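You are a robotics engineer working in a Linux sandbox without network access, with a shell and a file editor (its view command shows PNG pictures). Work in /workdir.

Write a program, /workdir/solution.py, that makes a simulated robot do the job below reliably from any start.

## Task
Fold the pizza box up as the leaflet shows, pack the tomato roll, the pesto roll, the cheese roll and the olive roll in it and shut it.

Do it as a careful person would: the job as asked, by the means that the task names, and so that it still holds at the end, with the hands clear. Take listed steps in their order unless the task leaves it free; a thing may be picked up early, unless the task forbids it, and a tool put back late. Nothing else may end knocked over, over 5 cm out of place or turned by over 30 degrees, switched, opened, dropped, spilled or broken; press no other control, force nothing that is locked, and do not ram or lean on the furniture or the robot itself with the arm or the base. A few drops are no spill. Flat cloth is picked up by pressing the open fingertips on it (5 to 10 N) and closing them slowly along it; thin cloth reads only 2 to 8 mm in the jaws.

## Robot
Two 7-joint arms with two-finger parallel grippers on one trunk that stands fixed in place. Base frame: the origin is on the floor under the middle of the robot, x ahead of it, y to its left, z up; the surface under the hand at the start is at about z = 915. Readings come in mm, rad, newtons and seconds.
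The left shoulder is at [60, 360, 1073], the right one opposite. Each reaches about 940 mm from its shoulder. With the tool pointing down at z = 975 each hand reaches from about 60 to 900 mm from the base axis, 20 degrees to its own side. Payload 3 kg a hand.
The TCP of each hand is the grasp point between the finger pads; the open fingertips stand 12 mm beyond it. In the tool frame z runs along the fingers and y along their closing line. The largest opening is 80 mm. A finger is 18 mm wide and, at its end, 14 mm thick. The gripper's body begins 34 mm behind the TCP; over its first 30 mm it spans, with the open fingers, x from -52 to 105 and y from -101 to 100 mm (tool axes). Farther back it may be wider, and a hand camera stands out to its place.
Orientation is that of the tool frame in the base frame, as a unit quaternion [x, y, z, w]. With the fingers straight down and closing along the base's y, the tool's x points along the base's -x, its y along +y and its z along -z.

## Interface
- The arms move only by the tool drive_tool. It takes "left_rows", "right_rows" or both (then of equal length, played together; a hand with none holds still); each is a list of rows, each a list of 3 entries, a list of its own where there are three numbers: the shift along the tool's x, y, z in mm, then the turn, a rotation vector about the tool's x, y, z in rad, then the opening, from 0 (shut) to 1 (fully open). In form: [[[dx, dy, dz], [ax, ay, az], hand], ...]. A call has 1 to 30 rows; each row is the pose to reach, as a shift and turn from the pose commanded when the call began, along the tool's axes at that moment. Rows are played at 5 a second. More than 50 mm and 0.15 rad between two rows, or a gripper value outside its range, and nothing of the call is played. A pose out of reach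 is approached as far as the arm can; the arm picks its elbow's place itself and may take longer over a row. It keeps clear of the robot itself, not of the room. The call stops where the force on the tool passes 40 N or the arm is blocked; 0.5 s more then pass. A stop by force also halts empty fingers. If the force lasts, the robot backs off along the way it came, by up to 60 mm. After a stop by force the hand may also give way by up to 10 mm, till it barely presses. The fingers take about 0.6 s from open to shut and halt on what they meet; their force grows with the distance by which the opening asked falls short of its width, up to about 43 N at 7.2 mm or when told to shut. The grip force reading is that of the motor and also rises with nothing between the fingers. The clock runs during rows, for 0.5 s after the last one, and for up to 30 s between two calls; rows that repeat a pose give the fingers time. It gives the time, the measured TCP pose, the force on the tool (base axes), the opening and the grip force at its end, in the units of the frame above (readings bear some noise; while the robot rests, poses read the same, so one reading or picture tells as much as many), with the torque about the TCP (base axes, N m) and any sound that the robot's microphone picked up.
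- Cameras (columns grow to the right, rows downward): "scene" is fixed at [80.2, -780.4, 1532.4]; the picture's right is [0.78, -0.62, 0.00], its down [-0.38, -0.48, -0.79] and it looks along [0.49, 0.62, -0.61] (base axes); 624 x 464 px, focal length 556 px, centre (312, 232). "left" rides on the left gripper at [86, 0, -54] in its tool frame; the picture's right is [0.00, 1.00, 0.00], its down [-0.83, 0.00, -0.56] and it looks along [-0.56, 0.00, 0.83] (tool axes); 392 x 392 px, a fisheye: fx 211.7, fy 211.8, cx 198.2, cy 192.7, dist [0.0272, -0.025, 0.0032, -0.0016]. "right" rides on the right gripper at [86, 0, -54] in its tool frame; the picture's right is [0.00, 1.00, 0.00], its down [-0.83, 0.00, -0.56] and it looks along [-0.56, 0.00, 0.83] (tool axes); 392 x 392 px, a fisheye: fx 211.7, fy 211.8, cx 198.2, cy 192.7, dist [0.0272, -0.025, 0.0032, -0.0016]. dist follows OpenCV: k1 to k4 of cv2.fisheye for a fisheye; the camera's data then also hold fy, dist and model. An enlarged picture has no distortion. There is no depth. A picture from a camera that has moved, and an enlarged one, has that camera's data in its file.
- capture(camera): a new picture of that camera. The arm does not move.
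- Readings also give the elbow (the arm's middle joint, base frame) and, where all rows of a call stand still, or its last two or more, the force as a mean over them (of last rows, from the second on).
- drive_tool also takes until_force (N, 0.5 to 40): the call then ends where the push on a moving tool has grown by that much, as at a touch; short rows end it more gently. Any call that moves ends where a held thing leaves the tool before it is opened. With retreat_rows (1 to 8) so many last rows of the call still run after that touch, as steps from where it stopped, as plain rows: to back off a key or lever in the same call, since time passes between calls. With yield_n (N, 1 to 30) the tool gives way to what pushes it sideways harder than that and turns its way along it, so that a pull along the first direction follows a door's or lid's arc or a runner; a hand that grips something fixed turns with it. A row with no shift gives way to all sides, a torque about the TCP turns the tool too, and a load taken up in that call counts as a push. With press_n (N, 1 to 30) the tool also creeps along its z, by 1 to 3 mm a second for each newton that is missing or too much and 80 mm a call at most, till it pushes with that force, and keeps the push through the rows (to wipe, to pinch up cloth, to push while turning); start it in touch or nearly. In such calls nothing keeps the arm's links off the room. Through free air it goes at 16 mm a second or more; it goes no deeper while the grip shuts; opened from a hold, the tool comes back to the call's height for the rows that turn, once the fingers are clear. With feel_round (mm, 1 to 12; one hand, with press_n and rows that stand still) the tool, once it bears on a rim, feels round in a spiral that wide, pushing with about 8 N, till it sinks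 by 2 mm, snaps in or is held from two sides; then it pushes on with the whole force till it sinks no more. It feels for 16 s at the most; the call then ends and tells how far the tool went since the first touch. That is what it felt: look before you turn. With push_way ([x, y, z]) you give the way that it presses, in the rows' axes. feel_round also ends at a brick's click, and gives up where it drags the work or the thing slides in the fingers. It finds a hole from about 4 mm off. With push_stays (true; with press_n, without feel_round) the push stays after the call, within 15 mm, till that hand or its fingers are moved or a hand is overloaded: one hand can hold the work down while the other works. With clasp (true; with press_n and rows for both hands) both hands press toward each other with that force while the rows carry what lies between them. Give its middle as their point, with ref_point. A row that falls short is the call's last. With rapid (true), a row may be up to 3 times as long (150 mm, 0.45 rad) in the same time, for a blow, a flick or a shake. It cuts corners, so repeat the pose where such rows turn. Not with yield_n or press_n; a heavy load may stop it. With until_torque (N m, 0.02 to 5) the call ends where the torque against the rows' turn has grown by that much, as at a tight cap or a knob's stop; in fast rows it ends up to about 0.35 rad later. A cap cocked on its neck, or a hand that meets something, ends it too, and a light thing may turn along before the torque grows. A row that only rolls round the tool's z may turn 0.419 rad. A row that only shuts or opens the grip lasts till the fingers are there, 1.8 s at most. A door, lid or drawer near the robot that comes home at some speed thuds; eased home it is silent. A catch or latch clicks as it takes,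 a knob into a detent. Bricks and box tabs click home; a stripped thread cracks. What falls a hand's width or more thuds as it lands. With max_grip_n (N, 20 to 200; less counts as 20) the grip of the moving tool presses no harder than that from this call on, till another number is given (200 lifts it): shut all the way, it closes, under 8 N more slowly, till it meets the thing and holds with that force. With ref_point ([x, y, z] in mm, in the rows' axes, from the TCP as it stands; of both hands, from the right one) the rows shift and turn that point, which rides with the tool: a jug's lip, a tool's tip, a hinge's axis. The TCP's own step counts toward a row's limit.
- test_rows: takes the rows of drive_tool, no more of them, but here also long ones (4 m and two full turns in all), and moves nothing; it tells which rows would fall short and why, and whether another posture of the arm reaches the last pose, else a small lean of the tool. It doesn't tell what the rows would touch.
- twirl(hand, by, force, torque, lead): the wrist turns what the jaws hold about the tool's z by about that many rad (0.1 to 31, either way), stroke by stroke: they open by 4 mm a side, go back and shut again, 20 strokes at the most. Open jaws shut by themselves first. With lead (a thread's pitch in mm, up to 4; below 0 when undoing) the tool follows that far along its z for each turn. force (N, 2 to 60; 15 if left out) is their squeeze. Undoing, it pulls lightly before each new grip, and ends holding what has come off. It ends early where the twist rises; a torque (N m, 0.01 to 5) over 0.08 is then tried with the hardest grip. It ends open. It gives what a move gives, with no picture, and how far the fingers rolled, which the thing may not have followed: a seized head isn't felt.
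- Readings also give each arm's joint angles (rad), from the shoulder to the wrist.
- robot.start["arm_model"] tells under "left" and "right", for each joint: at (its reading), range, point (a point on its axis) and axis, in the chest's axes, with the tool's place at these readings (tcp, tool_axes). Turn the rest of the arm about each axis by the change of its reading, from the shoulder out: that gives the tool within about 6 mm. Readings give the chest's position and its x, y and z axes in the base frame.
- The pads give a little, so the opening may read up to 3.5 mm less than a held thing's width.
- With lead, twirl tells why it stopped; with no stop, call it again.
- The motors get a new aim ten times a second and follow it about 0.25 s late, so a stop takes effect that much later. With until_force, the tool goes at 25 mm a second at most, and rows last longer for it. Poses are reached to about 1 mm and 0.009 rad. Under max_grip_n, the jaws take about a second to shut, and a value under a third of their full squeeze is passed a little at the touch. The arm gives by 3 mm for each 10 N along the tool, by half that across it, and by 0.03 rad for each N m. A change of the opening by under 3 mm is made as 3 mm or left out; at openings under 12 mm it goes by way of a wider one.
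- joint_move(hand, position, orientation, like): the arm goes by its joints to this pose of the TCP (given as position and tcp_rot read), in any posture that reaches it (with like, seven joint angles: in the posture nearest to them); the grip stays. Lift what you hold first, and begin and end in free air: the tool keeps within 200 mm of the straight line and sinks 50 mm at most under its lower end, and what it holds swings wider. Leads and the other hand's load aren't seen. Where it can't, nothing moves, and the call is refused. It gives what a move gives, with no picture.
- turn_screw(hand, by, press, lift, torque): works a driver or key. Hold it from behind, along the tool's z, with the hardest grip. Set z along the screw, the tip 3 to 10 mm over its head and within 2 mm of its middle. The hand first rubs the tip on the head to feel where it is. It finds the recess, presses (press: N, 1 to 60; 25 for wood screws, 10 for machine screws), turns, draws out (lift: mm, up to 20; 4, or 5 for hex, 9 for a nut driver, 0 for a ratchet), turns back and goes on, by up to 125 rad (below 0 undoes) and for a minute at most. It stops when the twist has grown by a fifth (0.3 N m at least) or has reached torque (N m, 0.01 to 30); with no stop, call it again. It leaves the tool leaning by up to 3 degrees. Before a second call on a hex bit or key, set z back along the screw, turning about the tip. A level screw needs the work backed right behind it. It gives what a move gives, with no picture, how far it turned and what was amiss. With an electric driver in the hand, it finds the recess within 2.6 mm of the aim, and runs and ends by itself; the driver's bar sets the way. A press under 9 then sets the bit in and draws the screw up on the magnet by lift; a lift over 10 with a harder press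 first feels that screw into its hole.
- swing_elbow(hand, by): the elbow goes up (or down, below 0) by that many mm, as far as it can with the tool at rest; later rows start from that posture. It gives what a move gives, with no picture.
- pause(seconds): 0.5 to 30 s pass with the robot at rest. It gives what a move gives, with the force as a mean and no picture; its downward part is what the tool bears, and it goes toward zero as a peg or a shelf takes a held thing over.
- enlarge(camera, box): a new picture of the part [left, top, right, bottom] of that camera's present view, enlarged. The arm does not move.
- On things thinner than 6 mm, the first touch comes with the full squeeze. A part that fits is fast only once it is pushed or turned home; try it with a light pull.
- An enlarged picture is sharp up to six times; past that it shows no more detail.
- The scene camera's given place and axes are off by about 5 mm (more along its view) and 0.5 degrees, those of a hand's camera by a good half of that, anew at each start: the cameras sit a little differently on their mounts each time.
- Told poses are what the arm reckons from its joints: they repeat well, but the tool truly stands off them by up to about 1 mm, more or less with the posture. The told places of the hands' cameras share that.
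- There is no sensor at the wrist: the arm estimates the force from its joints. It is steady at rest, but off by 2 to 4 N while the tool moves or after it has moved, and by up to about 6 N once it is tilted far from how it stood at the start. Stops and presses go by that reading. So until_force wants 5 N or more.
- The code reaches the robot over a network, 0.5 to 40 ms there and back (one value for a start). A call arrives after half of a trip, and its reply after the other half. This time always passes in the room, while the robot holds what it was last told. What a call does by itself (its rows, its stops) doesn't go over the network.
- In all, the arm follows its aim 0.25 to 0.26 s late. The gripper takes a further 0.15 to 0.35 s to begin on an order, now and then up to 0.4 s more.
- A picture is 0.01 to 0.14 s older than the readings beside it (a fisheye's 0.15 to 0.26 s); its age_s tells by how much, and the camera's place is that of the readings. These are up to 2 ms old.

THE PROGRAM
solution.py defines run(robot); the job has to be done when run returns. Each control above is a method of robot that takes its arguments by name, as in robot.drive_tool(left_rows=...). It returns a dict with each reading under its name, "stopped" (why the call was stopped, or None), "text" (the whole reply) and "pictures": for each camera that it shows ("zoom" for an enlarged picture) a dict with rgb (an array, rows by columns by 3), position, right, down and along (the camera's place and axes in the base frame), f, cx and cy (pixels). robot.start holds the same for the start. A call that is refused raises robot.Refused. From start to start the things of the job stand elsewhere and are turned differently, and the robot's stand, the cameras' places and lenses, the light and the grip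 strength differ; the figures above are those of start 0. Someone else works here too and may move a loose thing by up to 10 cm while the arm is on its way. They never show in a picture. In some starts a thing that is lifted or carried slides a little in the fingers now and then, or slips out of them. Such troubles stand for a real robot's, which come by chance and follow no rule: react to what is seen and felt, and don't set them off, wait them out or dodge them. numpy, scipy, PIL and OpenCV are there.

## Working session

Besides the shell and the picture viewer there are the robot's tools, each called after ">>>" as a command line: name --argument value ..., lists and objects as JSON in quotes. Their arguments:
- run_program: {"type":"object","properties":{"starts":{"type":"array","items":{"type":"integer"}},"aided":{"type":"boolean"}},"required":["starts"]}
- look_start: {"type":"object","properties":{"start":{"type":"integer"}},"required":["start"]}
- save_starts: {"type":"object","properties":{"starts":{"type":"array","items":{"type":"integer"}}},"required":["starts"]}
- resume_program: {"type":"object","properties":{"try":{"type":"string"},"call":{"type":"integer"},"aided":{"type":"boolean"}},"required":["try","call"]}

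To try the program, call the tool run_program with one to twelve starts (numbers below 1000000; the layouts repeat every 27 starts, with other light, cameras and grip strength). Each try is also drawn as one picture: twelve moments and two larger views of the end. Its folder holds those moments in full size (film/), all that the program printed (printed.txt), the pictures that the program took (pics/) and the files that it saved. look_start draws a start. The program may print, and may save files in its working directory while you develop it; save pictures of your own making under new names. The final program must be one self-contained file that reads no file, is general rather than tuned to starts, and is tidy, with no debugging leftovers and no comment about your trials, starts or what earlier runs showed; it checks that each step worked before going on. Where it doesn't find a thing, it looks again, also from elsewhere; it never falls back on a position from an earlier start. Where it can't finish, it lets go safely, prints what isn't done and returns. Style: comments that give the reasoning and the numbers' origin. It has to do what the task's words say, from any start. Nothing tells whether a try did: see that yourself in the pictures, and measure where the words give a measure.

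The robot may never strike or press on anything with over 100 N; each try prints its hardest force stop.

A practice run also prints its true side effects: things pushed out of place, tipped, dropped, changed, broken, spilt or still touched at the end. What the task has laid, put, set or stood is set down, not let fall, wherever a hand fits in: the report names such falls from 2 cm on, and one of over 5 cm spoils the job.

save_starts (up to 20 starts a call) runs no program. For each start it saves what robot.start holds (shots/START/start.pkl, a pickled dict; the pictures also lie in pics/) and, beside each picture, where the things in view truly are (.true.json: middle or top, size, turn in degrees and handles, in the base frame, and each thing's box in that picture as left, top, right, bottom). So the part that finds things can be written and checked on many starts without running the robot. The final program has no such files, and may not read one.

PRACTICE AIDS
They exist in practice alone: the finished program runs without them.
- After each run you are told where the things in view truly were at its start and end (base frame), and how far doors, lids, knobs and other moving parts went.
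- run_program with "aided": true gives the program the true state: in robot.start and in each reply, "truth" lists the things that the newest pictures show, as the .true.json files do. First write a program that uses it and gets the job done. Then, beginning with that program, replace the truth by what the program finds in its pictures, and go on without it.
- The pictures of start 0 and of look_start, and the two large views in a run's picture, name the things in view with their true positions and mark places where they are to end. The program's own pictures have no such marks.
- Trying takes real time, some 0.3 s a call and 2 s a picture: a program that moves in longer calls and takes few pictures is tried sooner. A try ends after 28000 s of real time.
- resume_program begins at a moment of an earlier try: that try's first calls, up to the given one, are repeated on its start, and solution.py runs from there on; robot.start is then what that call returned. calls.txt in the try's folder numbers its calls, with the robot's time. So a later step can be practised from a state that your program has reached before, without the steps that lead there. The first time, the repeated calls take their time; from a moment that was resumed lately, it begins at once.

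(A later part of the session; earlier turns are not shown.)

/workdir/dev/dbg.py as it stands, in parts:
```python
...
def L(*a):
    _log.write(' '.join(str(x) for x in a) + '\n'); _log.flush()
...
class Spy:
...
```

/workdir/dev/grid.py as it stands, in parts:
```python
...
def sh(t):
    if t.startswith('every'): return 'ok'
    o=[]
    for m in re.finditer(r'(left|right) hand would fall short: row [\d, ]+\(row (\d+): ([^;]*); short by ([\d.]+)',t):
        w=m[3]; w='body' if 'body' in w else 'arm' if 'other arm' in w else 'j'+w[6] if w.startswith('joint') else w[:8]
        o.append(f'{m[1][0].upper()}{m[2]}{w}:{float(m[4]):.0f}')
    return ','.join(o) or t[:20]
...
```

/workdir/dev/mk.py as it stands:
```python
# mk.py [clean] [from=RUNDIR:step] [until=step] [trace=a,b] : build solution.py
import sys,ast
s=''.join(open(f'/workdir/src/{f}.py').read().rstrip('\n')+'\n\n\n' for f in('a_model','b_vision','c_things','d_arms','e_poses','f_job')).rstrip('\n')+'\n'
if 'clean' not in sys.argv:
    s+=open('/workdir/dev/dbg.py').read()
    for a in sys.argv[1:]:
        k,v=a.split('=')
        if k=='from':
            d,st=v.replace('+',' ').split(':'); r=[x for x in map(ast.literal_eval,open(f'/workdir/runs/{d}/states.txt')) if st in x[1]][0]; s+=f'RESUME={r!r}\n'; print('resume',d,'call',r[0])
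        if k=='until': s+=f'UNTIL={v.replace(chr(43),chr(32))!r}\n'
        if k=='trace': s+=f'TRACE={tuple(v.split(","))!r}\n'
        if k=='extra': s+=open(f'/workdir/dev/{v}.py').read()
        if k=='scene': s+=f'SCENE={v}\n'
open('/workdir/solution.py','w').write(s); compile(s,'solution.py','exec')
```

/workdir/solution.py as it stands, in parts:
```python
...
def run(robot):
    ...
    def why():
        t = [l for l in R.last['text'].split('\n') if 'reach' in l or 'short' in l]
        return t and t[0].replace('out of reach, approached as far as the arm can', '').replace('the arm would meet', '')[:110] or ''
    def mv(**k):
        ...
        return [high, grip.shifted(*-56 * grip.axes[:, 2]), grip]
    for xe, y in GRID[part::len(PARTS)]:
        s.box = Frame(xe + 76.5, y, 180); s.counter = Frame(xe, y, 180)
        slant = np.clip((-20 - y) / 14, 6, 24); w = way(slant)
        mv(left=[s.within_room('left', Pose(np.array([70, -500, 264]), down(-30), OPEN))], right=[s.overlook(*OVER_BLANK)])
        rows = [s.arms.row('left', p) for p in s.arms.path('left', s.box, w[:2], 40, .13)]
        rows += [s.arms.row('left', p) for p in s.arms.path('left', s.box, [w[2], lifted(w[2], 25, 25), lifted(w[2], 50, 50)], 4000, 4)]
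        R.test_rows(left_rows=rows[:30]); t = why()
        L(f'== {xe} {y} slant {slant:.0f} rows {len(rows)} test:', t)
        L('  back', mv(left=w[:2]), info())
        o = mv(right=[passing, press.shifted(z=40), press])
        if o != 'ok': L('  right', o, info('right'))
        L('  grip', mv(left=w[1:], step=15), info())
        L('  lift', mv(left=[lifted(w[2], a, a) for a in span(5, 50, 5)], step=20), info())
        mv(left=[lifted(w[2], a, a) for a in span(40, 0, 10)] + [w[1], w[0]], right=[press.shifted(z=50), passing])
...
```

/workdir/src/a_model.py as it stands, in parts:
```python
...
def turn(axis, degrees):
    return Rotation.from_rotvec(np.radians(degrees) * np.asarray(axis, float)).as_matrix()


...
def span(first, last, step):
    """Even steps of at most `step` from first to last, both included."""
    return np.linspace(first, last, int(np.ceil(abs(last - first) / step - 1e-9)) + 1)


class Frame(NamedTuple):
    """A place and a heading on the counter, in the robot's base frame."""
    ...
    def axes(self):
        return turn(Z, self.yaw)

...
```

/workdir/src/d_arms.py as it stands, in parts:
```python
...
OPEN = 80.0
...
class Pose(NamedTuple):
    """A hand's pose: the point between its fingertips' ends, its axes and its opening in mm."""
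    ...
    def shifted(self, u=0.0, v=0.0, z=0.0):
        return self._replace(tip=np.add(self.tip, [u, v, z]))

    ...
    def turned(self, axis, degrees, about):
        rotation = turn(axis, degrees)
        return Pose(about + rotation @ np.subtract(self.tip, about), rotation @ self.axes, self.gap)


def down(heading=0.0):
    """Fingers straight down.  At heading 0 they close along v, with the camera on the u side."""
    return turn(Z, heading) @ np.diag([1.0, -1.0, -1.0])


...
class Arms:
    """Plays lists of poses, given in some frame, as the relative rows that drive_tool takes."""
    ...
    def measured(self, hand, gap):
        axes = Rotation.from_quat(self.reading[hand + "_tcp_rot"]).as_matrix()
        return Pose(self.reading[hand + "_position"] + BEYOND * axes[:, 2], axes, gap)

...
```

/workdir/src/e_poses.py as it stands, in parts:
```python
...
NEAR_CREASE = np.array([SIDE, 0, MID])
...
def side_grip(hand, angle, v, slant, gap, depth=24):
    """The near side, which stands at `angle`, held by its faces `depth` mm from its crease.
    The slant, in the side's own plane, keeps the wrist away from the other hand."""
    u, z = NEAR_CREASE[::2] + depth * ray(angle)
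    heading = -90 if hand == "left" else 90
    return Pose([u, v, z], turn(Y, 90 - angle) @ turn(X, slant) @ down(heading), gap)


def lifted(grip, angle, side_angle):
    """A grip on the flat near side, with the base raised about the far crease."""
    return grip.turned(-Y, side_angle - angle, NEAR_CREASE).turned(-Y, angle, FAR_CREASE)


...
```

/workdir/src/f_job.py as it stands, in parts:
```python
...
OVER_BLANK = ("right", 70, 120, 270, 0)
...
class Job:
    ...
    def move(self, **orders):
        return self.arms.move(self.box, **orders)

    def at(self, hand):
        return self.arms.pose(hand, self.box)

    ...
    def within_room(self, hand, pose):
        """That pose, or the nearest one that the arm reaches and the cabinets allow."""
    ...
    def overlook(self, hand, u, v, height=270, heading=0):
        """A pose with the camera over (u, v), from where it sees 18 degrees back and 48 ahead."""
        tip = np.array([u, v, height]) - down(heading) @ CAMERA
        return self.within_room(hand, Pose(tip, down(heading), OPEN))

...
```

>>> run_program --starts '[1,8,2,13]' --aided true

```text
start 1: the program ran to its end; ended at 115 s after 35 calls; force stops 0; side effects: none; picture: runs/066_start1/film.png
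truly, at the start (base frame, mm): pizza box middle [725.0, -241.0, 916.0], turned -167.0 degrees; tomato roll middle [766.0, 122.0, 929.0], turned -95.0 degrees; pizza box inside top [725.0, -242.0, 918.0], turned -167.0 degrees; pesto roll middle [774.0, 206.0, 929.0], turned -25.0 degrees; cheese roll middle [682.0, 130.0, 929.0], turned 45.0 degrees; olive roll middle [690.0, 213.0, 929.0], turned 115.0 degrees; pizza box right front ear middle [591.0, -152.0, 916.0], turned to -0.0 degrees (shut 90.0, open 0.0); pizza box right side middle [617.0, -266.0, 916.0], turned to 0.0 degrees (shut 90.0, open 0.0); small baking tin middle [728.0, 168.0, 920.0], turned -95.0 degrees; pizza box front wall middle [699.0, -128.0, 916.0], turned to -0.0 degrees (shut 90.0, open 0.0); pizza box wall top middle [692.0, -101.0, 916.0], turned to -0.0 degrees (shut 90.0, open 0.0); pizza box inner wall middle [686.0, -75.0, 916.0], turned to 0.0 degrees (shut 90.0, open 0.0); pizza box right back ear middle [644.0, -378.0, 916.0], turned to 0.0 degrees (shut 90.0, open 0.0); toaster browning dial middle [877.0, 110.0, 953.0], turned to 100.0 degrees (shut 0.0, open 250.0); pizza box left front ear middle [806.0, -101.0, 916.0], turned to -0.0 degrees (shut 90.0, open 0.0); pizza box back wall middle [751.0, -353.0, 916.0], turned to -0.0 degrees (shut 90.0, open 0.0)
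truly, at the end (base frame, mm): pizza box middle [725.0, -241.0, 916.0], turned -167.0 degrees; tomato roll middle [766.0, 122.0, 929.0], turned -95.0 degrees; pizza box inside top [725.0, -242.0, 918.0], turned -167.0 degrees; pesto roll middle [774.0, 206.0, 929.0], turned -25.0 degrees; cheese roll middle [682.0, 130.0, 929.0], turned 45.0 degrees; olive roll middle [690.0, 213.0, 929.0], turned 115.0 degrees; pizza box front wall middle [699.0, -128.0, 916.0], turned to -0.0 degrees (shut 90.0, open 0.0); pizza box wall top middle [692.0, -101.0, 916.0], turned to -0.0 degrees (shut 90.0, open 0.0); pizza box right side middle [617.0, -266.0, 916.0], turned to 0.0 degrees (shut 90.0, open 0.0); pizza box right front ear middle [591.0, -152.0, 916.0], turned to -0.0 degrees (shut 90.0, open 0.0); pizza box inner wall middle [686.0, -75.0, 916.0], turned to 0.0 degrees (shut 90.0, open 0.0); pizza box left side middle [833.0, -216.0, 916.0], turned to 0.0 degrees (shut 90.0, open 0.0); pizza box left front ear middle [806.0, -101.0, 916.0], turned to -0.0 degrees (shut 90.0, open 0.0); pizza box back wall middle [751.0, -353.0, 916.0], turned to -0.0 degrees (shut 90.0, open 0.0); pizza box right back ear middle [644.0, -378.0, 916.0], turned to 0.0 degrees (shut 90.0, open 0.0); pizza box left back ear middle [859.0, -328.0, 916.0], turned to 0.0 degrees (shut 90.0, open 0.0)
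truly, parts that move: pizza box right front ear turns from 90 (shut) to 0 (open) degrees: -0 at the start, -0 to -0 on the way, -0 at the end; pizza box right side turns from 90 (shut) to 0 (open) degrees: 0 at the start, 0 to 0 on the way, 0 at the end; pizza box front wall turns from 90 (shut) to 0 (open) degrees: -0 at the start, -0 to -0 on the way, -0 at the end; pizza box wall top turns from 90 (shut) to 0 (open) degrees: -0 at the start, -0 to -0 on the way, -0 at the end; pizza box inner wall turns from 90 (shut) to 0 (open) degrees: 0 at the start, 0 to 0 on the way, 0 at the end; pizza box right back ear turns from 90 (shut) to 0 (open) degrees: 0 at the start, 0 to 0 on the way, 0 at the end; toaster browning dial turns from 0 (shut) to 250 (open) degrees: 100 at the start, 100 to 100 on the way, 100 at the end; pizza box left front ear turns from 90 (shut) to 0 (open) degrees: -0 at the start, -0 to -0 on the way, -0 at the end

start 8: the program ran to its end; ended at 77 s after 35 calls; force stops 0; side effects: none; picture: runs/066_start8/film.png
truly, at the start (base frame, mm): pizza box middle [728.0, -338.0, 916.0], turned -165.0 degrees; tomato roll middle [745.0, -30.0, 929.0], turned -95.0 degrees; pizza box inside top [729.0, -340.0, 918.0], turned -165.0 degrees; pesto roll middle [752.0, 54.0, 929.0], turned -25.0 degrees; cheese roll middle [661.0, -23.0, 929.0], turned 45.0 degrees; olive roll middle [668.0, 61.0, 929.0], turned 115.0 degrees; pizza box right side middle [621.0, -367.0, 916.0], turned to 0.0 degrees (shut 90.0, open 0.0); pizza box right front ear middle [591.0, -253.0, 916.0], turned to -0.0 degrees (shut 90.0, open 0.0); small baking tin middle [706.0, 16.0, 920.0], turned -95.0 degrees; pizza box right back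 ear middle [652.0, -478.0, 916.0], turned to 0.0 degrees (shut 90.0, open 0.0); pizza box front wall middle [698.0, -226.0, 916.0], turned to -0.0 degrees (shut 90.0, open 0.0); pizza box wall top middle [691.0, -200.0, 916.0], turned to -0.0 degrees (shut 90.0, open 0.0); pizza box inner wall middle [684.0, -174.0, 916.0], turned to 0.0 degrees (shut 90.0, open 0.0); pizza box back wall middle [758.0, -450.0, 916.0], turned to -0.0 degrees (shut 90.0, open 0.0); toaster browning dial middle [877.0, 10.0, 953.0], turned to 100.0 degrees (shut 0.0, open 250.0); pizza box right lid wing middle [691.0, -586.0, 916.0], turned to 0.0 degrees (shut 90.0, open 0.0)
truly, at the end (base frame, mm): pizza box middle [728.0, -338.0, 916.0], turned -165.0 degrees; tomato roll middle [745.0, -30.0, 929.0], turned -95.0 degrees; pizza box inside top [729.0, -340.0, 918.0], turned -165.0 degrees; pesto roll middle [752.0, 54.0, 929.0], turned -25.0 degrees; cheese roll middle [661.0, -23.0, 929.0], turned 45.0 degrees; olive roll middle [668.0, 61.0, 929.0], turned 115.0 degrees; pizza box front wall middle [698.0, -226.0, 916.0], turned to -0.0 degrees (shut 90.0, open 0.0); pizza box left front ear middle [804.0, -196.0, 916.0], turned to -0.0 degrees (shut 90.0, open 0.0); pizza box left side middle [835.0, -309.0, 916.0], turned to 0.0 degrees (shut 90.0, open 0.0); pizza box wall top middle [691.0, -200.0, 916.0], turned to -0.0 degrees (shut 90.0, open 0.0); pizza box inner wall middle [684.0, -174.0, 916.0], turned to 0.0 degrees (shut 90.0, open 0.0); pizza box right front ear middle [591.0, -253.0, 916.0], turned to -0.0 degrees (shut 90.0, open 0.0); pizza box right side middle [621.0, -367.0, 916.0], turned to 0.0 degrees (shut 90.0, open 0.0); pizza box back wall middle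 [758.0, -450.0, 916.0], turned to -0.0 degrees (shut 90.0, open 0.0); pizza box left back ear middle [865.0, -420.0, 916.0], turned to 0.0 degrees (shut 90.0, open 0.0); pizza box right back ear middle [652.0, -478.0, 916.0], turned to 0.0 degrees (shut 90.0, open 0.0)
truly, parts that move: pizza box right side turns from 90 (shut) to 0 (open) degrees: 0 at the start, 0 to 0 on the way, 0 at the end; pizza box right front ear turns from 90 (shut) to 0 (open) degrees: -0 at the start, -0 to -0 on the way, -0 at the end; pizza box right back ear turns from 90 (shut) to 0 (open) degrees: 0 at the start, 0 to 0 on the way, 0 at the end; pizza box front wall turns from 90 (shut) to 0 (open) degrees: -0 at the start, -0 to -0 on the way, -0 at the end; pizza box wall top turns from 90 (shut) to 0 (open) degrees: -0 at the start, -0 to -0 on the way, -0 at the end; pizza box inner wall turns from 90 (shut) to 0 (open) degrees: 0 at the start, 0 to 0 on the way, 0 at the end; pizza box back wall turns from 90 (shut) to 0 (open) degrees: -0 at the start, -0 to -0 on the way, -0 at the end; toaster browning dial turns from 0 (shut) to 250 (open) degrees: 100 at the start, 100 to 100 on the way, 100 at the end

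start 2: the program ran to its end; ended at 107 s after 36 calls; force stops 0; side effects: none; picture: runs/066_start2/film.png
truly, at the start (base frame, mm): pizza box middle [720.0, -190.0, 916.0], turned 178.0 degrees; tomato roll middle [769.0, 129.0, 929.0], turned -89.0 degrees; pizza box inside top [720.0, -191.0, 918.0], turned 178.0 degrees; pesto roll middle [767.0, 213.0, 929.0], turned -19.0 degrees; cheese roll middle [685.0, 127.0, 929.0], turned 51.0 degrees; olive roll middle [683.0, 211.0, 929.0], turned 121.0 degrees; pizza box right side middle [609.0, -185.0, 916.0], turned to 0.0 degrees (shut 90.0, open 0.0); pizza box right front ear middle [614.0, -68.0, 916.0], turned to -0.0 degrees (shut 90.0, open 0.0); pizza box right back ear middle [605.0, -300.0, 916.0], turned to 0.0 degrees (shut 90.0, open 0.0); pizza box front wall middle [725.0, -74.0, 916.0], turned to -0.0 degrees (shut 90.0, open 0.0); pizza box wall top middle [726.0, -47.0, 916.0], turned to -0.0 degrees (shut 90.0, open 0.0); pizza box inner wall middle [727.0, -20.0, 916.0], turned to 0.0 degrees (shut 90.0, open 0.0); pizza box back wall middle [715.0, -305.0, 916.0], turned to -0.0 degrees (shut 90.0, open 0.0); small baking tin middle [726.0, 170.0, 920.0], turned -89.0 degrees; pizza box left side middle [831.0, -194.0, 916.0], turned to 0.0 degrees (shut 90.0, open 0.0); pizza box right lid wing middle [610.0, -415.0, 916.0], turned to 0.0 degrees (shut 90.0, open 0.0)
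truly, at the end (base frame, mm): pizza box middle [720.0, -190.0, 916.0], turned 178.0 degrees; tomato roll middle [769.0, 129.0, 929.0], turned -89.0 degrees; pizza box inside top [720.0, -191.0, 918.0], turned 178.0 degrees; pesto roll middle [767.0, 213.0, 929.0], turned -19.0 degrees; cheese roll middle [685.0, 127.0, 929.0], turned 51.0 degrees; olive roll middle [683.0, 211.0, 929.0], turned 121.0 degrees; pizza box back wall middle [715.0, -305.0, 916.0], turned to -0.0 degrees (shut 90.0, open 0.0); pizza box lid middle [711.0, -416.0, 916.0], turned to 0.0 degrees (shut 90.0, open 0.0); pizza box right back ear middle [605.0, -300.0, 916.0], turned to 0.0 degrees (shut 90.0, open 0.0); pizza box right lid wing middle [610.0, -415.0, 916.0], turned to 0.0 degrees (shut 90.0, open 0.0); pizza box left back ear middle [826.0, -309.0, 916.0], turned to 0.0 degrees (shut 90.0, open 0.0); pizza box left lid wing middle [812.0, -423.0, 916.0], turned to 0.0 degrees (shut 90.0, open 0.0); pizza box right side middle [609.0, -185.0, 916.0], turned to 0.0 degrees (shut 90.0, open 0.0); pizza box lid flap middle [707.0, -522.0, 916.0], turned to 0.0 degrees (shut 90.0, open 0.0); pizza box left side middle [831.0, -194.0, 916.0], turned to 0.0 degrees (shut 90.0, open 0.0); pizza box right front ear middle [614.0, -68.0, 916.0], turned to -0.0 degrees (shut 90.0, open 0.0)
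truly, parts that move: pizza box right side turns from 90 (shut) to 0 (open) degrees: 0 at the start, 0 to 0 on the way, 0 at the end; pizza box right front ear turns from 90 (shut) to 0 (open) degrees: -0 at the start, -0 to -0 on the way, -0 at the end; pizza box right back ear turns from 90 (shut) to 0 (open) degrees: 0 at the start, 0 to 0 on the way, 0 at the end; pizza box front wall turns from 90 (shut) to 0 (open) degrees: -0 at the start, -0 to -0 on the way, -0 at the end; pizza box wall top turns from 90 (shut) to 0 (open) degrees: -0 at the start, -0 to -0 on the way, -0 at the end; pizza box inner wall turns from 90 (shut) to 0 (open) degrees: 0 at the start, 0 to 0 on the way, 0 at the end; pizza box back wall turns from 90 (shut) to 0 (open) degrees: -0 at the start, -0 to -0 on the way, -0 at the end; pizza box left side turns from 90 (shut) to 0 (open) degrees: 0 at the start, 0 to 0 on the way, 0 at the end

start 13: the program ran to its end; ended at 119 s after 35 calls; force stops 0; side effects: none; picture: runs/066_start13/film.png
truly, at the start (base frame, mm): pizza box middle [720.0, -223.0, 916.0], turned 165.0 degrees; tomato roll middle [749.0, 112.0, 929.0], turned -88.0 degrees; pizza box inside top [719.0, -224.0, 918.0], turned 165.0 degrees; pesto roll middle [746.0, 196.0, 929.0], turned -18.0 degrees; cheese roll middle [666.0, 108.0, 929.0], turned 52.0 degrees; olive roll middle [662.0, 192.0, 929.0], turned 122.0 degrees; small baking tin middle [706.0, 152.0, 920.0], turned -88.0 degrees; pizza box right side middle [613.0, -194.0, 916.0], turned to -0.0 degrees (shut 90.0, open 0.0); pizza box right back ear middle [584.0, -306.0, 916.0], turned to 0.0 degrees (shut 90.0, open 0.0); pizza box back wall middle [690.0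, -335.0, 916.0], turned to -0.0 degrees (shut 90.0, open 0.0); pizza box right lid wing middle [564.0, -419.0, 916.0], turned to 0.0 degrees (shut 90.0, open 0.0); pizza box right front ear middle [643.0, -81.0, 916.0], turned to -0.0 degrees (shut 90.0, open 0.0); pizza box lid middle [662.0, -441.0, 916.0], turned to 0.0 degrees (shut 90.0, open 0.0); pizza box front wall middle [750.0, -111.0, 916.0], turned to -0.0 degrees (shut 90.0, open 0.0); pizza box left side middle [827.0, -251.0, 916.0], turned to 0.0 degrees (shut 90.0, open 0.0); pizza box left back ear middle [797.0, -362.0, 916.0], turned to 0.0 degrees (shut 90.0, open 0.0)
truly, at the end (base frame, mm): pizza box middle [720.0, -223.0, 916.0], turned 165.0 degrees; tomato roll middle [749.0, 112.0, 929.0], turned -88.0 degrees; pizza box inside top [719.0, -224.0, 918.0], turned 165.0 degrees; pesto roll middle [746.0, 196.0, 929.0], turned -18.0 degrees; cheese roll middle [666.0, 108.0, 929.0], turned 52.0 degrees; olive roll middle [662.0, 192.0, 929.0], turned 122.0 degrees; pizza box lid middle [662.0, -441.0, 916.0], turned to 0.0 degrees (shut 90.0, open 0.0); pizza box left lid wing middle [758.0, -470.0, 916.0], turned to 0.0 degrees (shut 90.0, open 0.0); pizza box back wall middle [690.0, -335.0, 916.0], turned to -0.0 degrees (shut 90.0, open 0.0); pizza box left back ear middle [797.0, -362.0, 916.0], turned to 0.0 degrees (shut 90.0, open 0.0); pizza box lid flap middle [635.0, -544.0, 916.0], turned to 0.0 degrees (shut 90.0, open 0.0); pizza box right lid wing middle [564.0, -419.0, 916.0], turned to 0.0 degrees (shut 90.0, open 0.0); pizza box right back ear middle [584.0, -306.0, 916.0], turned to 0.0 degrees (shut 90.0, open 0.0); cracker box flap middle [758.0, -660.0, 1125.0],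 turned to -0.0 degrees (shut 0.0, open 190.0); cracker box middle [758.0, -665.0, 1020.0], turned 180.0 degrees; pizza box right side middle [613.0, -194.0, 916.0], turned to -0.0 degrees (shut 90.0, open 0.0)
truly, parts that move: pizza box right side turns from 90 (shut) to 0 (open) degrees: -0 at the start, -0 to -0 on the way, -0 at the end; pizza box right back ear turns from 90 (shut) to 0 (open) degrees: 0 at the start, 0 to 0 on the way, 0 at the end; pizza box back wall turns from 90 (shut) to 0 (open) degrees: -0 at the start, -0 to -0 on the way, -0 at the end; pizza box right lid wing turns from 90 (shut) to 0 (open) degrees: 0 at the start, 0 to 0 on the way, 0 at the end; pizza box right front ear turns from 90 (shut) to 0 (open) degrees: -0 at the start, -0 to -0 on the way, -0 at the end; pizza box lid turns from 90 (shut) to 0 (open) degrees: 0 at the start, 0 to 0 on the way, 0 at the end; pizza box front wall turns from 90 (shut) to 0 (open) degrees: -0 at the start, -0 to -0 on the way, -0 at the end; pizza box left side turns from 90 (shut) to 0 (open) degrees: 0 at the start, 0 to 0 on the way, 0 at the end
```

```bash
cd /workdir && for s in 1 8 2 13; do cut -c1-170 runs/066_start$s/log.txt | sed 's/left hand//; s/another posture of the arm reaches the last pose//; s/short by//'; done
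```

```text
== 285 -90 slant 6 rows 21 test: every row is in reach
  back ok [-260,384,1015]q[0.3,-1.6,2.0,2.7,0.3,0.6,0.2]
  grip ok [-261,311,1040]q[0.1,-1.6,2.0,2.7,-0.0,0.4,0.4]
  lift ok [-110,325,1350]q[0.2,-0.7,0.9,2.7,-0.1,0.5,-0.5]
== 385 -90 slant 6 rows 21 test: every row is in reach
  back ok [-246,291,984]q[0.0,-1.7,2.1,2.7,0.4,0.3,0.2]
  grip ok [-223,218,991]q[-0.2,-1.7,2.0,2.7,0.1,0.1,0.4]
  lift ok [-37,275,1373]q[-0.1,-0.5,1.0,2.5,-0.2,0.3,-0.5]
== 435 -90 slant 6 rows 21 test: every row is in reach
  back ok [89,195,1354]q[1.4,0.3,-0.1,2.6,-1.9,1.5,1.3]
  grip ok [105,189,1347]q[1.4,0.3,-0.2,2.5,-2.0,1.4,1.3]
  lift ok [99,349,1397]q[1.2,-0.2,-0.4,2.4,-1.0,0.5,-0.0]
== 485 -90 slant 6 rows 21 test: every row is in reach
  back ok [99,189,1348]q[1.4,0.3,-0.2,2.6,-2.0,1.4,1.3]
  grip ok [115,179,1339]q[1.4,0.4,-0.3,2.5,-2.1,1.3,1.4]
  lift ok [116,321,1392]q[1.2,-0.1,-0.5,2.3,-1.0,0.5,-0.1]
== 585 -90 slant 6 rows 21 test: every row is in reach
  back ok [113,165,1329]q[1.5,0.4,-0.5,2.4,-2.1,1.2,1.4]
  grip ok [135,151,1313]q[1.4,0.5,-0.5,2.3,-2.2,1.1,1.4]
  lift ok [157,266,1370]q[1.0,0.2,-0.4,2.1,-0.7,0.3,-0.4]
== 285 -160 slant 10 rows 21 test: every row is in reach
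  back ok [-262,303,1075]q[0.1,-1.5,1.9,2.6,-0.3,0.5,0.5]
  grip ok [-249,257,1054]q[-0.1,-1.6,1.9,2.6,-0.3,0.3,0.6]
  lift ok [-57,297,1371]q[0.1,-0.5,1.0,2.5,-0.3,0.4,-0.2]
== 385 -160 slant 10 rows 21 test: every row is in reach
  back ok [-236,223,1048]q[-0.2,-1.6,1.9,2.6,-0.4,0.2,0.7]
  grip ok [-205,177,1019]q[-0.4,-1.7,1.8,2.5,-0.5,0.1,0.7]
  lift FAIL  : row 1 (row 1:  the robot's body;  17.0 mm and 0.087 rad) [-205,177,1019]q[-0.4,-1.7,1.8,2.5,-0.5,0.1,0.7]
== 435 -160 slant 10 rows 21 test: every row is in reach
  back ok [-211,193,1000]q[-0.3,-1.7,1.9,2.6,-0.2,0.1,0.5]
  grip FAIL  : row 3 (row 3:  the robot's body;  7.0 mm and 0.0 rad) [-197,171,1003]q[-0.4,-1.7,1.8,2.5,-0.3,0.0,0.6]
  lift FAIL  : row 1 (row 1:  the robot's body;  20.0 mm and 0.035 rad) [-197,171,1003]q[-0.4,-1.7,1.8,2.5,-0.3,0.0,0.6]
== 485 -160 slant 10 rows 16 test:  would fall short: row 1, 2, 3, 4, 5, 6, 7, 8, 9, 10, 11, 12, 13, 14, 15, 16 (row 1:  the robot's bod
  back FAIL  : row 1 (row 1:  the robot's body;  41.0 mm and 0.122 rad) [-197,171,1003]q[-0.4,-1.7,1.8,2.5,-0.3,0.0,0.6]
  grip FAIL  : row 1 (row 1:  the robot's body;  14.0 mm and 0.0 rad) [-197,171,1003]q[-0.4,-1.7,1.8,2.5,-0.3,0.0,0.6]
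  lift FAIL  : row 1 (row 1:  the robot's body;  17.0 mm and 0.017 rad) [-197,171,1003]q[-0.4,-1.7,1.8,2.5,-0.3,0.0,0.6]
== 585 -160 slant 10 rows 17 test:  would fall short: row 1, 2, 3, 4, 5, 6, 7, 8, 9, 10, 11, 12, 13, 14, 15, 16, 17 (row 1:  the robot's
  back FAIL  : row 1 (row 1:  the robot's body;  38.0 mm and 0.105 rad) [-197,171,1003]q[-0.4,-1.7,1.8,2.5,-0.3,0.0,0.6]
  grip FAIL  : row 1 (row 1:  the robot's body;  14.0 mm and 0.0 rad) [-197,171,1003]q[-0.4,-1.7,1.8,2.5,-0.3,0.0,0.6]
  lift FAIL  : row 1 (row 1:  the robot's body;  19.0 mm and 0.0 rad) [-197,171,1003]q[-0.4,-1.7,1.8,2.5,-0.3,0.0,0.6]
== 285 -230 slant 15 rows 21 test: every row is in reach
  back ok [-251,268,1037]q[-0.0,-1.6,1.9,2.4,-0.1,0.4,0.4]
  grip ok [-232,221,1025]q[-0.2,-1.6,1.8,2.4,-0.2,0.3,0.5]
  lift FAIL  : row 2 (row 2:  the robot's body;  8.0 mm and 0.035 rad) [-233,216,1062]q[-0.2,-1.5,1.8,2.5,0.0,0.2,0.2]
== 385 -230 slant 15 rows 21 test: every row is in reach
  back ok [-217,202,1003]q[-0.3,-1.7,1.9,2.5,-0.1,0.1,0.4]
  grip FAIL  : row 2 (row 2:  the robot's body;  8.0 mm and 0.0 rad) [-213,196,1002]q[-0.3,-1.7,1.8,2.4,-0.1,0.1,0.4]
  lift FAIL  : row 1 (row 1:  the robot's body;  18.0 mm and 0.035 rad) [-213,196,1002]q[-0.3,-1.7,1.8,2.4,-0.1,0.1,0.4]
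== 435 -230 slant 15 rows 18 test: every row is in reach
  back ok [156,168,1319]q[0.9,0.5,0.4,2.3,-2.1,1.6,1.2]
  grip ok [176,166,1309]q[0.9,0.5,0.4,2.2,-2.2,1.5,1.1]
  lift ok [148,272,1375]q[0.5,0.1,0.4,2.1,-1.0,0.5,0.1]
== 485 -230 slant 15 rows 21 test: every row is in reach
  back ok [169,170,1315]q[0.9,0.5,0.4,2.3,-2.2,1.5,1.2]
  grip ok [190,168,1303]q[0.9,0.5,0.3,2.2,-2.3,1.4,1.1]
  lift ok [176,264,1363]q[0.5,0.2,0.4,2.0,-1.0,0.5,-0.0]
== 585 -230 slant 15 rows 21 test: every row is in reach
  back ok [189,166,1302]q[0.9,0.5,0.1,2.1,-2.3,1.3,1.2]
  grip ok [212,160,1282]q[0.9,0.6,0.1,2.0,-2.4,1.2,1.2]
  lift ok [231,248,1327]q[0.4,0.4,0.4,1.7,-0.9,0.5,-0.2]
== 285 -320 slant 21 rows 22 test:  would fall short: row 21, 22 (row 21:  the other arm;  28.0 mm and 0.157 rad; another postur
  back ok [107,122,1292]q[1.2,0.6,0.5,2.1,-2.0,1.7,1.1]
  grip ok [126,121,1285]q[1.2,0.6,0.4,2.1,-2.1,1.6,1.0]
  lift ok [128,248,1372]q[0.7,0.2,0.6,2.0,-1.1,0.6,0.4]
== 385 -320 slant 21 rows 22 test: every row is in reach
  back ok [139,136,1297]q[1.1,0.6,0.4,2.1,-2.1,1.5,1.1]
  grip ok [157,130,1284]q[1.1,0.6,0.3,2.0,-2.2,1.4,1.1]
  lift ok [170,236,1355]q[0.6,0.3,0.5,1.9,-1.1,0.5,0.2]
== 435 -320 slant 21 rows 22 test: every row is in reach
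  back ok [153,139,1295]q[1.1,0.6,0.3,2.1,-2.2,1.4,1.1]
  grip ok [173,133,1279]q[1.0,0.6,0.3,2.0,-2.3,1.3,1.1]
  lift ok [193,230,1342]q[0.6,0.4,0.5,1.8,-1.1,0.5,0.1]
== 485 -320 slant 21 rows 22 test: every row is in reach
  back ok [165,139,1290]q[1.1,0.6,0.2,2.1,-2.2,1.3,1.1]
  grip ok [185,132,1270]q[1.0,0.7,0.2,1.9,-2.3,1.3,1.1]
  lift ok [216,224,1325]q[0.5,0.4,0.4,1.7,-1.0,0.5,-0.0]
== 585 -320 slant 21 rows 22 test: every row is in reach
  back ok [178,129,1271]q[1.1,0.7,-0.0,1.9,-2.3,1.1,1.2]
  grip ok [201,120,1244]q[1.0,0.8,-0.0,1.7,-2.4,1.0,1.1]
  lift ok [259,205,1280]q[0.5,0.6,0.4,1.4,-0.9,0.5,-0.3]
```

```bash
cd /workdir && cat > dev/x5.py <<'EOF'
def run(robot):
    spy = Spy(robot); s = Job(spy); R = spy
    b = [t for t in robot.start['truth'] if t['name'] == 'pizza box'][0]['centre']
    part = int(np.argmin([abs(b[1] - y) + abs(b[0] - x) for x, y in PARTS]))
    Arms.move = _mv
    def info(h='left'):
        r = R.last; return f"{np.round(r[h + '_elbow']).astype(int).tolist()} q5 {r[h + '_joint angles'][4]:.1f} q4 {r[h + '_joint angles'][3]:.1f}".replace(', ', ',')
    def why():
        t = [l for l in R.last['text'].split('\n') if 'reach' in l or 'short' in l]
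        return t and t[0].replace('out of reach, approached as far as the arm can', '').replace('the arm would meet', '')[:90] or ''
    def mv(**k):
        try: s.move(**k); return ('~' + why() if why() else '')
        except Trouble as t: return 'FAIL ' + (why() or str(t)[:60])
    def swing():
        t = R.t; s.arms.reading = R.swing_elbow(hand='left', by=450); e = np.linalg.norm(s.arms.measured('left', 0).tip - s.arms.aim['left'].tip)
        return f"{R.t - t:.1f}s e{e:.1f} {why()[:20]} {info()}"
    press = Pose([-100, 95, 21], turn(X, -18) @ down(180), 0); passing = Pose([-40, 110, 150], down(90), 0)
    def way(slant):
        grip = side_grip("left", 0, -65, slant, 28)
        high = Pose([180, -200, 200], side_grip("left", 45, 0, slant, 0).axes, 28)
        return [high, grip.shifted(*-56 * grip.axes[:, 2]), grip]
    for xe, y in GRID[part::len(PARTS)]:
        s.box = Frame(xe + 76.5, y, 180); s.counter = Frame(xe, y, 180)
        slant = np.clip((-20 - y) / 14, 6, 24); w = way(slant)
        mv(left=[s.within_room('left', Pose(np.array([70, -500, 264]), down(-30), OPEN))], right=[s.overlook(*OVER_BLANK)])
        L(f'== {xe} {y} slant {slant:.0f}')
        L('  back', mv(left=w[:2]), info(), 'swing', swing())
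        o = mv(right=[passing, press.shifted(z=40), press])
        if o: L('  right', o, info('right'))
        L('  grip', mv(left=w[1:], step=15), info(), 'hold', mv(left=w[2:], hold=10), info())
        L('  lift', mv(left=[lifted(w[2], a, a) for a in span(5, 50, 5)], step=20), info(),
          'lower', mv(left=[lifted(w[2], a, max(a, 12)) for a in span(40, 0, 10)], step=30, hold=3), info())
        g = s.at('left')
        L('  swing', swing(), 'slide', mv(left=[g.shifted(v=20), g.shifted(v=-20), g], step=10), info())
        L('  near', mv(right=[press.shifted(z=50), passing, s.overlook('right', 30, 260, 230, 0)]), mv(left=[g.turned(-Y, a, NEAR_CREASE) for a in span(0, 88, 14)]), info())
PARTS = [(725, -241), (728, -338), (720, -190), (720, -223)]
GRID = [(xe, y) for y in (-90, -160, -230, -300) for xe in (285, 335, 385, 435)]
EOF
python3 dev/mk.py extra=x5
```

```text
(no output)
```

>>> run_program --starts '[1,8,2,13]' --aided true

```text
start 1: the program crashed; ended at 6 s after 3 calls; force stops 0; side effects: none; picture: runs/067_start1/film.png
truly, at the start (base frame, mm): pizza box middle [725.0, -241.0, 916.0], turned -167.0 degrees; tomato roll middle [766.0, 122.0, 929.0], turned -95.0 degrees; pizza box inside top [725.0, -242.0, 918.0], turned -167.0 degrees; pesto roll middle [774.0, 206.0, 929.0], turned -25.0 degrees; cheese roll middle [682.0, 130.0, 929.0], turned 45.0 degrees; olive roll middle [690.0, 213.0, 929.0], turned 115.0 degrees; pizza box right front ear middle [591.0, -152.0, 916.0], turned to -0.0 degrees (shut 90.0, open 0.0); pizza box right side middle [617.0, -266.0, 916.0], turned to 0.0 degrees (shut 90.0, open 0.0); small baking tin middle [728.0, 168.0, 920.0], turned -95.0 degrees; pizza box front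 wall middle [699.0, -128.0, 916.0], turned to -0.0 degrees (shut 90.0, open 0.0); pizza box wall top middle [692.0, -101.0, 916.0], turned to -0.0 degrees (shut 90.0, open 0.0); pizza box inner wall middle [686.0, -75.0, 916.0], turned to 0.0 degrees (shut 90.0, open 0.0); pizza box right back ear middle [644.0, -378.0, 916.0], turned to 0.0 degrees (shut 90.0, open 0.0); toaster browning dial middle [877.0, 110.0, 953.0], turned to 100.0 degrees (shut 0.0, open 250.0); pizza box left front ear middle [806.0, -101.0, 916.0], turned to -0.0 degrees (shut 90.0, open 0.0); pizza box back wall middle [751.0, -353.0, 916.0], turned to -0.0 degrees (shut 90.0, open 0.0)
truly, at the end (base frame, mm): pizza box middle [725.0, -241.0, 916.0], turned -167.0 degrees; tomato roll middle [766.0, 122.0, 929.0], turned -95.0 degrees; pizza box inside top [725.0, -242.0, 918.0], turned -167.0 degrees; pesto roll middle [774.0, 206.0, 929.0], turned -25.0 degrees; cheese roll middle [682.0, 130.0, 929.0], turned 45.0 degrees; olive roll middle [690.0, 213.0, 929.0], turned 115.0 degrees; pizza box right front ear middle [591.0, -152.0, 916.0], turned to -0.0 degrees (shut 90.0, open 0.0); pizza box right side middle [617.0, -266.0, 916.0], turned to 0.0 degrees (shut 90.0, open 0.0); pizza box right back ear middle [644.0, -378.0, 916.0], turned to 0.0 degrees (shut 90.0, open 0.0); pizza box front wall middle [699.0, -128.0, 916.0], turned to -0.0 degrees (shut 90.0, open 0.0); pizza box wall top middle [692.0, -101.0, 916.0], turned to -0.0 degrees (shut 90.0, open 0.0); pizza box inner wall middle [686.0, -75.0, 916.0], turned to 0.0 degrees (shut 90.0, open 0.0)
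truly, parts that move: pizza box right front ear turns from 90 (shut) to 0 (open) degrees: -0 at the start, -0 to -0 on the way, -0 at the end; pizza box right side turns from 90 (shut) to 0 (open) degrees: 0 at the start, 0 to 0 on the way, 0 at the end; pizza box front wall turns from 90 (shut) to 0 (open) degrees: -0 at the start, -0 to -0 on the way, -0 at the end; pizza box wall top turns from 90 (shut) to 0 (open) degrees: -0 at the start, -0 to -0 on the way, -0 at the end; pizza box inner wall turns from 90 (shut) to 0 (open) degrees: 0 at the start, 0 to 0 on the way, 0 at the end; pizza box right back ear turns from 90 (shut) to 0 (open) degrees: 0 at the start, 0 to 0 on the way, 0 at the end; toaster browning dial turns from 0 (shut) to 250 (open) degrees: 100 at the start, 100 to 100 on the way, 100 at the end; pizza box left front ear turns from 90 (shut) to 0 (open) degrees: -0 at the start, -0 to -0 on the way, -0 at the end
Traceback (most recent call last):
  File "solution.py", line 1735, in run
    L('  back', mv(left=w[:2]), info(), 'swing', swing())
                                                 ~~~~~^^
  File "solution.py", line 1723, in swing
    t = R.t; s.arms.reading = R.swing_elbow(hand='left', by=450); e = np.linalg.norm(s.arms.measured('left', 0).tip - s.arms.aim['left'].tip)
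                              ~~~~~~~~~~~~~^^^^^^^^^^^^^^^^^^^^^
  File "solution.py", line 1621, in call
    r = getattr(s.r, k)(**a)
Refused: 450 is not a number from -400 to 400

start 8: the program crashed; ended at 8 s after 3 calls; force stops 0; side effects: none; picture: runs/067_start8/film.png
truly, at the start (base frame, mm): pizza box middle [728.0, -338.0, 916.0], turned -165.0 degrees; tomato roll middle [745.0, -30.0, 929.0], turned -95.0 degrees; pizza box inside top [729.0, -340.0, 918.0], turned -165.0 degrees; pesto roll middle [752.0, 54.0, 929.0], turned -25.0 degrees; cheese roll middle [661.0, -23.0, 929.0], turned 45.0 degrees; olive roll middle [668.0, 61.0, 929.0], turned 115.0 degrees; pizza box right side middle [621.0, -367.0, 916.0], turned to 0.0 degrees (shut 90.0, open 0.0); pizza box right front ear middle [591.0, -253.0, 916.0], turned to -0.0 degrees (shut 90.0, open 0.0); small baking tin middle [706.0, 16.0, 920.0], turned -95.0 degrees; pizza box right back ear middle [652.0, -478.0, 916.0], turned to 0.0 degrees (shut 90.0, open 0.0); pizza box front wall middle [698.0, -226.0, 916.0], turned to -0.0 degrees (shut 90.0, open 0.0); pizza box wall top middle [691.0, -200.0, 916.0], turned to -0.0 degrees (shut 90.0, open 0.0); pizza box inner wall middle [684.0, -174.0, 916.0], turned to 0.0 degrees (shut 90.0, open 0.0); pizza box back wall middle [758.0, -450.0, 916.0], turned to -0.0 degrees (shut 90.0, open 0.0); toaster browning dial middle [877.0, 10.0, 953.0], turned to 100.0 degrees (shut 0.0, open 250.0); pizza box right lid wing middle [691.0, -586.0, 916.0], turned to 0.0 degrees (shut 90.0, open 0.0)
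truly, at the end (base frame, mm): pizza box middle [728.0, -338.0, 916.0], turned -165.0 degrees; tomato roll middle [745.0, -30.0, 929.0], turned -95.0 degrees; pizza box inside top [729.0, -340.0, 918.0], turned -165.0 degrees; pesto roll middle [752.0, 54.0, 929.0], turned -25.0 degrees; cheese roll middle [661.0, -23.0, 929.0], turned 45.0 degrees; olive roll middle [668.0, 61.0, 929.0], turned 115.0 degrees; pizza box right front ear middle [591.0, -253.0, 916.0], turned to -0.0 degrees (shut 90.0, open 0.0); pizza box right side middle [621.0, -367.0, 916.0], turned to 0.0 degrees (shut 90.0, open 0.0); pizza box inner wall middle [684.0, -174.0, 916.0], turned to 0.0 degrees (shut 90.0, open 0.0); pizza box wall top middle [691.0, -200.0, 916.0], turned to -0.0 degrees (shut 90.0, open 0.0); pizza box front wall middle [698.0, -226.0, 916.0], turned to -0.0 degrees (shut 90.0, open 0.0); pizza box right back ear middle [652.0, -478.0, 916.0], turned to 0.0 degrees (shut 90.0, open 0.0); small baking tin middle [706.0, 16.0, 920.0], turned -95.0 degrees; pizza box left front ear middle [804.0, -196.0, 916.0], turned to -0.0 degrees (shut 90.0, open 0.0)
truly, parts that move: pizza box right side turns from 90 (shut) to 0 (open) degrees: 0 at the start, 0 to 0 on the way, 0 at the end; pizza box right front ear turns from 90 (shut) to 0 (open) degrees: -0 at the start, -0 to -0 on the way, -0 at the end; pizza box right back ear turns from 90 (shut) to 0 (open) degrees: 0 at the start, 0 to 0 on the way, 0 at the end; pizza box front wall turns from 90 (shut) to 0 (open) degrees: -0 at the start, -0 to -0 on the way, -0 at the end; pizza box wall top turns from 90 (shut) to 0 (open) degrees: -0 at the start, -0 to -0 on the way, -0 at the end; pizza box inner wall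 turns from 90 (shut) to 0 (open) degrees: 0 at the start, 0 to 0 on the way, 0 at the end; pizza box back wall turns from 90 (shut) to 0 (open) degrees: -0 at the start, -0 to -0 on the way, -0 at the end; toaster browning dial turns from 0 (shut) to 250 (open) degrees: 100 at the start, 100 to 100 on the way, 100 at the end
Traceback (most recent call last):
  File "solution.py", line 1735, in run
    L('  back', mv(left=w[:2]), info(), 'swing', swing())
                                                 ~~~~~^^
  File "solution.py", line 1723, in swing
    t = R.t; s.arms.reading = R.swing_elbow(hand='left', by=450); e = np.linalg.norm(s.arms.measured('left', 0).tip - s.arms.aim['left'].tip)
                              ~~~~~~~~~~~~~^^^^^^^^^^^^^^^^^^^^^
  File "solution.py", line 1621, in call
    r = getattr(s.r, k)(**a)
Refused: 450 is not a number from -400 to 400

start 2: the program crashed; ended at 8 s after 3 calls; force stops 0; side effects: none; picture: runs/067_start2/film.png
truly, at the start (base frame, mm): pizza box middle [720.0, -190.0, 916.0], turned 178.0 degrees; tomato roll middle [769.0, 129.0, 929.0], turned -89.0 degrees; pizza box inside top [720.0, -191.0, 918.0], turned 178.0 degrees; pesto roll middle [767.0, 213.0, 929.0], turned -19.0 degrees; cheese roll middle [685.0, 127.0, 929.0], turned 51.0 degrees; olive roll middle [683.0, 211.0, 929.0], turned 121.0 degrees; pizza box right side middle [609.0, -185.0, 916.0], turned to 0.0 degrees (shut 90.0, open 0.0); pizza box right front ear middle [614.0, -68.0, 916.0], turned to -0.0 degrees (shut 90.0, open 0.0); pizza box right back ear middle [605.0, -300.0, 916.0], turned to 0.0 degrees (shut 90.0, open 0.0); pizza box front wall middle [725.0, -74.0, 916.0], turned to -0.0 degrees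 (shut 90.0, open 0.0); pizza box wall top middle [726.0, -47.0, 916.0], turned to -0.0 degrees (shut 90.0, open 0.0); pizza box inner wall middle [727.0, -20.0, 916.0], turned to 0.0 degrees (shut 90.0, open 0.0); pizza box back wall middle [715.0, -305.0, 916.0], turned to -0.0 degrees (shut 90.0, open 0.0); small baking tin middle [726.0, 170.0, 920.0], turned -89.0 degrees; pizza box left side middle [831.0, -194.0, 916.0], turned to 0.0 degrees (shut 90.0, open 0.0); pizza box right lid wing middle [610.0, -415.0, 916.0], turned to 0.0 degrees (shut 90.0, open 0.0)
truly, at the end (base frame, mm): pizza box middle [720.0, -190.0, 916.0], turned 178.0 degrees; tomato roll middle [769.0, 129.0, 929.0], turned -89.0 degrees; pizza box inside top [720.0, -191.0, 918.0], turned 178.0 degrees; pesto roll middle [767.0, 213.0, 929.0], turned -19.0 degrees; cheese roll middle [685.0, 127.0, 929.0], turned 51.0 degrees; olive roll middle [683.0, 211.0, 929.0], turned 121.0 degrees; pizza box right side middle [609.0, -185.0, 916.0], turned to 0.0 degrees (shut 90.0, open 0.0); pizza box right back ear middle [605.0, -300.0, 916.0], turned to 0.0 degrees (shut 90.0, open 0.0); pizza box right front ear middle [614.0, -68.0, 916.0], turned to -0.0 degrees (shut 90.0, open 0.0); pizza box right lid wing middle [610.0, -415.0, 916.0], turned to 0.0 degrees (shut 90.0, open 0.0); pizza box back wall middle [715.0, -305.0, 916.0], turned to -0.0 degrees (shut 90.0, open 0.0); pizza box front wall middle [725.0, -74.0, 916.0], turned to -0.0 degrees (shut 90.0, open 0.0); pizza box wall top middle [726.0, -47.0, 916.0], turned to -0.0 degrees (shut 90.0, open 0.0); pizza box lid middle [711.0, -416.0, 916.0], turned to 0.0 degrees (shut 90.0, open 0.0); pizza box inner wall middle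 [727.0, -20.0, 916.0], turned to 0.0 degrees (shut 90.0, open 0.0); pizza box left side middle [831.0, -194.0, 916.0], turned to 0.0 degrees (shut 90.0, open 0.0)
truly, parts that move: pizza box right side turns from 90 (shut) to 0 (open) degrees: 0 at the start, 0 to 0 on the way, 0 at the end; pizza box right front ear turns from 90 (shut) to 0 (open) degrees: -0 at the start, -0 to -0 on the way, -0 at the end; pizza box right back ear turns from 90 (shut) to 0 (open) degrees: 0 at the start, 0 to 0 on the way, 0 at the end; pizza box front wall turns from 90 (shut) to 0 (open) degrees: -0 at the start, -0 to -0 on the way, -0 at the end; pizza box wall top turns from 90 (shut) to 0 (open) degrees: -0 at the start, -0 to -0 on the way, -0 at the end; pizza box inner wall turns from 90 (shut) to 0 (open) degrees: 0 at the start, 0 to 0 on the way, 0 at the end; pizza box back wall turns from 90 (shut) to 0 (open) degrees: -0 at the start, -0 to -0 on the way, -0 at the end; pizza box left side turns from 90 (shut) to 0 (open) degrees: 0 at the start, 0 to 0 on the way, 0 at the end
Traceback (most recent call last):
  File "solution.py", line 1735, in run
    L('  back', mv(left=w[:2]), info(), 'swing', swing())
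                                                 ~~~~~^^
  File "solution.py", line 1723, in swing
    t = R.t; s.arms.reading = R.swing_elbow(hand='left', by=450); e = np.linalg.norm(s.arms.measured('left', 0).tip - s.arms.aim['left'].tip)
                              ~~~~~~~~~~~~~^^^^^^^^^^^^^^^^^^^^^
  File "solution.py", line 1621, in call
    r = getattr(s.r, k)(**a)
Refused: 450 is not a number from -400 to 400

start 13: the program crashed; ended at 6 s after 3 calls; force stops 0; side effects: none; picture: runs/067_start13/film.png
truly, at the start (base frame, mm): pizza box middle [720.0, -223.0, 916.0], turned 165.0 degrees; tomato roll middle [749.0, 112.0, 929.0], turned -88.0 degrees; pizza box inside top [719.0, -224.0, 918.0], turned 165.0 degrees; pesto roll middle [746.0, 196.0, 929.0], turned -18.0 degrees; cheese roll middle [666.0, 108.0, 929.0], turned 52.0 degrees; olive roll middle [662.0, 192.0, 929.0], turned 122.0 degrees; small baking tin middle [706.0, 152.0, 920.0], turned -88.0 degrees; pizza box right side middle [613.0, -194.0, 916.0], turned to -0.0 degrees (shut 90.0, open 0.0); pizza box right back ear middle [584.0, -306.0, 916.0], turned to 0.0 degrees (shut 90.0, open 0.0); pizza box back wall middle [690.0, -335.0, 916.0], turned to -0.0 degrees (shut 90.0, open 0.0); pizza box right lid wing middle [564.0, -419.0, 916.0], turned to 0.0 degrees (shut 90.0, open 0.0); pizza box right front ear middle [643.0, -81.0, 916.0], turned to -0.0 degrees (shut 90.0, open 0.0); pizza box lid middle [662.0, -441.0, 916.0], turned to 0.0 degrees (shut 90.0, open 0.0); pizza box front wall middle [750.0, -111.0, 916.0], turned to -0.0 degrees (shut 90.0, open 0.0); pizza box left side middle [827.0, -251.0, 916.0], turned to 0.0 degrees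 (shut 90.0, open 0.0); pizza box left back ear middle [797.0, -362.0, 916.0], turned to 0.0 degrees (shut 90.0, open 0.0)
truly, at the end (base frame, mm): pizza box middle [720.0, -223.0, 916.0], turned 165.0 degrees; tomato roll middle [749.0, 112.0, 929.0], turned -88.0 degrees; pizza box inside top [719.0, -224.0, 918.0], turned 165.0 degrees; pesto roll middle [746.0, 196.0, 929.0], turned -18.0 degrees; cheese roll middle [666.0, 108.0, 929.0], turned 52.0 degrees; olive roll middle [662.0, 192.0, 929.0], turned 122.0 degrees; pizza box right side middle [613.0, -194.0, 916.0], turned to -0.0 degrees (shut 90.0, open 0.0); pizza box right back ear middle [584.0, -306.0, 916.0], turned to 0.0 degrees (shut 90.0, open 0.0); pizza box right front ear middle [643.0, -81.0, 916.0], turned to -0.0 degrees (shut 90.0, open 0.0); pizza box back wall middle [690.0, -335.0, 916.0], turned to -0.0 degrees (shut 90.0, open 0.0); pizza box right lid wing middle [564.0, -419.0, 916.0], turned to 0.0 degrees (shut 90.0, open 0.0); pizza box front wall middle [750.0, -111.0, 916.0], turned to -0.0 degrees (shut 90.0, open 0.0); pizza box wall top middle [757.0, -84.0, 916.0], turned to -0.0 degrees (shut 90.0, open 0.0); pizza box lid middle [662.0, -441.0, 916.0], turned to 0.0 degrees (shut 90.0, open 0.0); pizza box inner wall middle [764.0, -58.0, 916.0], turned to 0.0 degrees (shut 90.0, open 0.0); pizza box left side middle [827.0, -251.0, 916.0], turned to 0.0 degrees (shut 90.0, open 0.0)
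truly, parts that move: pizza box right side turns from 90 (shut) to 0 (open) degrees: -0 at the start, -0 to -0 on the way, -0 at the end; pizza box right back ear turns from 90 (shut) to 0 (open) degrees: 0 at the start, 0 to 0 on the way, 0 at the end; pizza box back wall turns from 90 (shut) to 0 (open) degrees: -0 at the start, -0 to -0 on the way, -0 at the end; pizza box right lid wing turns from 90 (shut) to 0 (open) degrees: 0 at the start, 0 to 0 on the way, 0 at the end; pizza box right front ear turns from 90 (shut) to 0 (open) degrees: -0 at the start, -0 to -0 on the way, -0 at the end; pizza box lid turns from 90 (shut) to 0 (open) degrees: 0 at the start, 0 to 0 on the way, 0 at the end; pizza box front wall turns from 90 (shut) to 0 (open) degrees: -0 at the start, -0 to -0 on the way, -0 at the end; pizza box left side turns from 90 (shut) to 0 (open) degrees: 0 at the start, 0 to 0 on the way, 0 at the end
Traceback (most recent call last):
  File "solution.py", line 1735, in run
    L('  back', mv(left=w[:2]), info(), 'swing', swing())
                                                 ~~~~~^^
  File "solution.py", line 1723, in swing
    t = R.t; s.arms.reading = R.swing_elbow(hand='left', by=450); e = np.linalg.norm(s.arms.measured('left', 0).tip - s.arms.aim['left'].tip)
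                              ~~~~~~~~~~~~~^^^^^^^^^^^^^^^^^^^^^
  File "solution.py", line 1621, in call
    r = getattr(s.r, k)(**a)
Refused: 450 is not a number from -400 to 400
```

```bash
cd /workdir && for s in 1 8 2 13; do cut -c1-190 runs/067_start$s/log.txt | sed 's/left hand//; s/another posture of the arm reaches the last pose//; s/short by//; s/  */ /g'; done
```

```text
== 285 -90 slant 6
== 335 -90 slant 6
== 385 -90 slant 6
== 435 -90 slant 6
```

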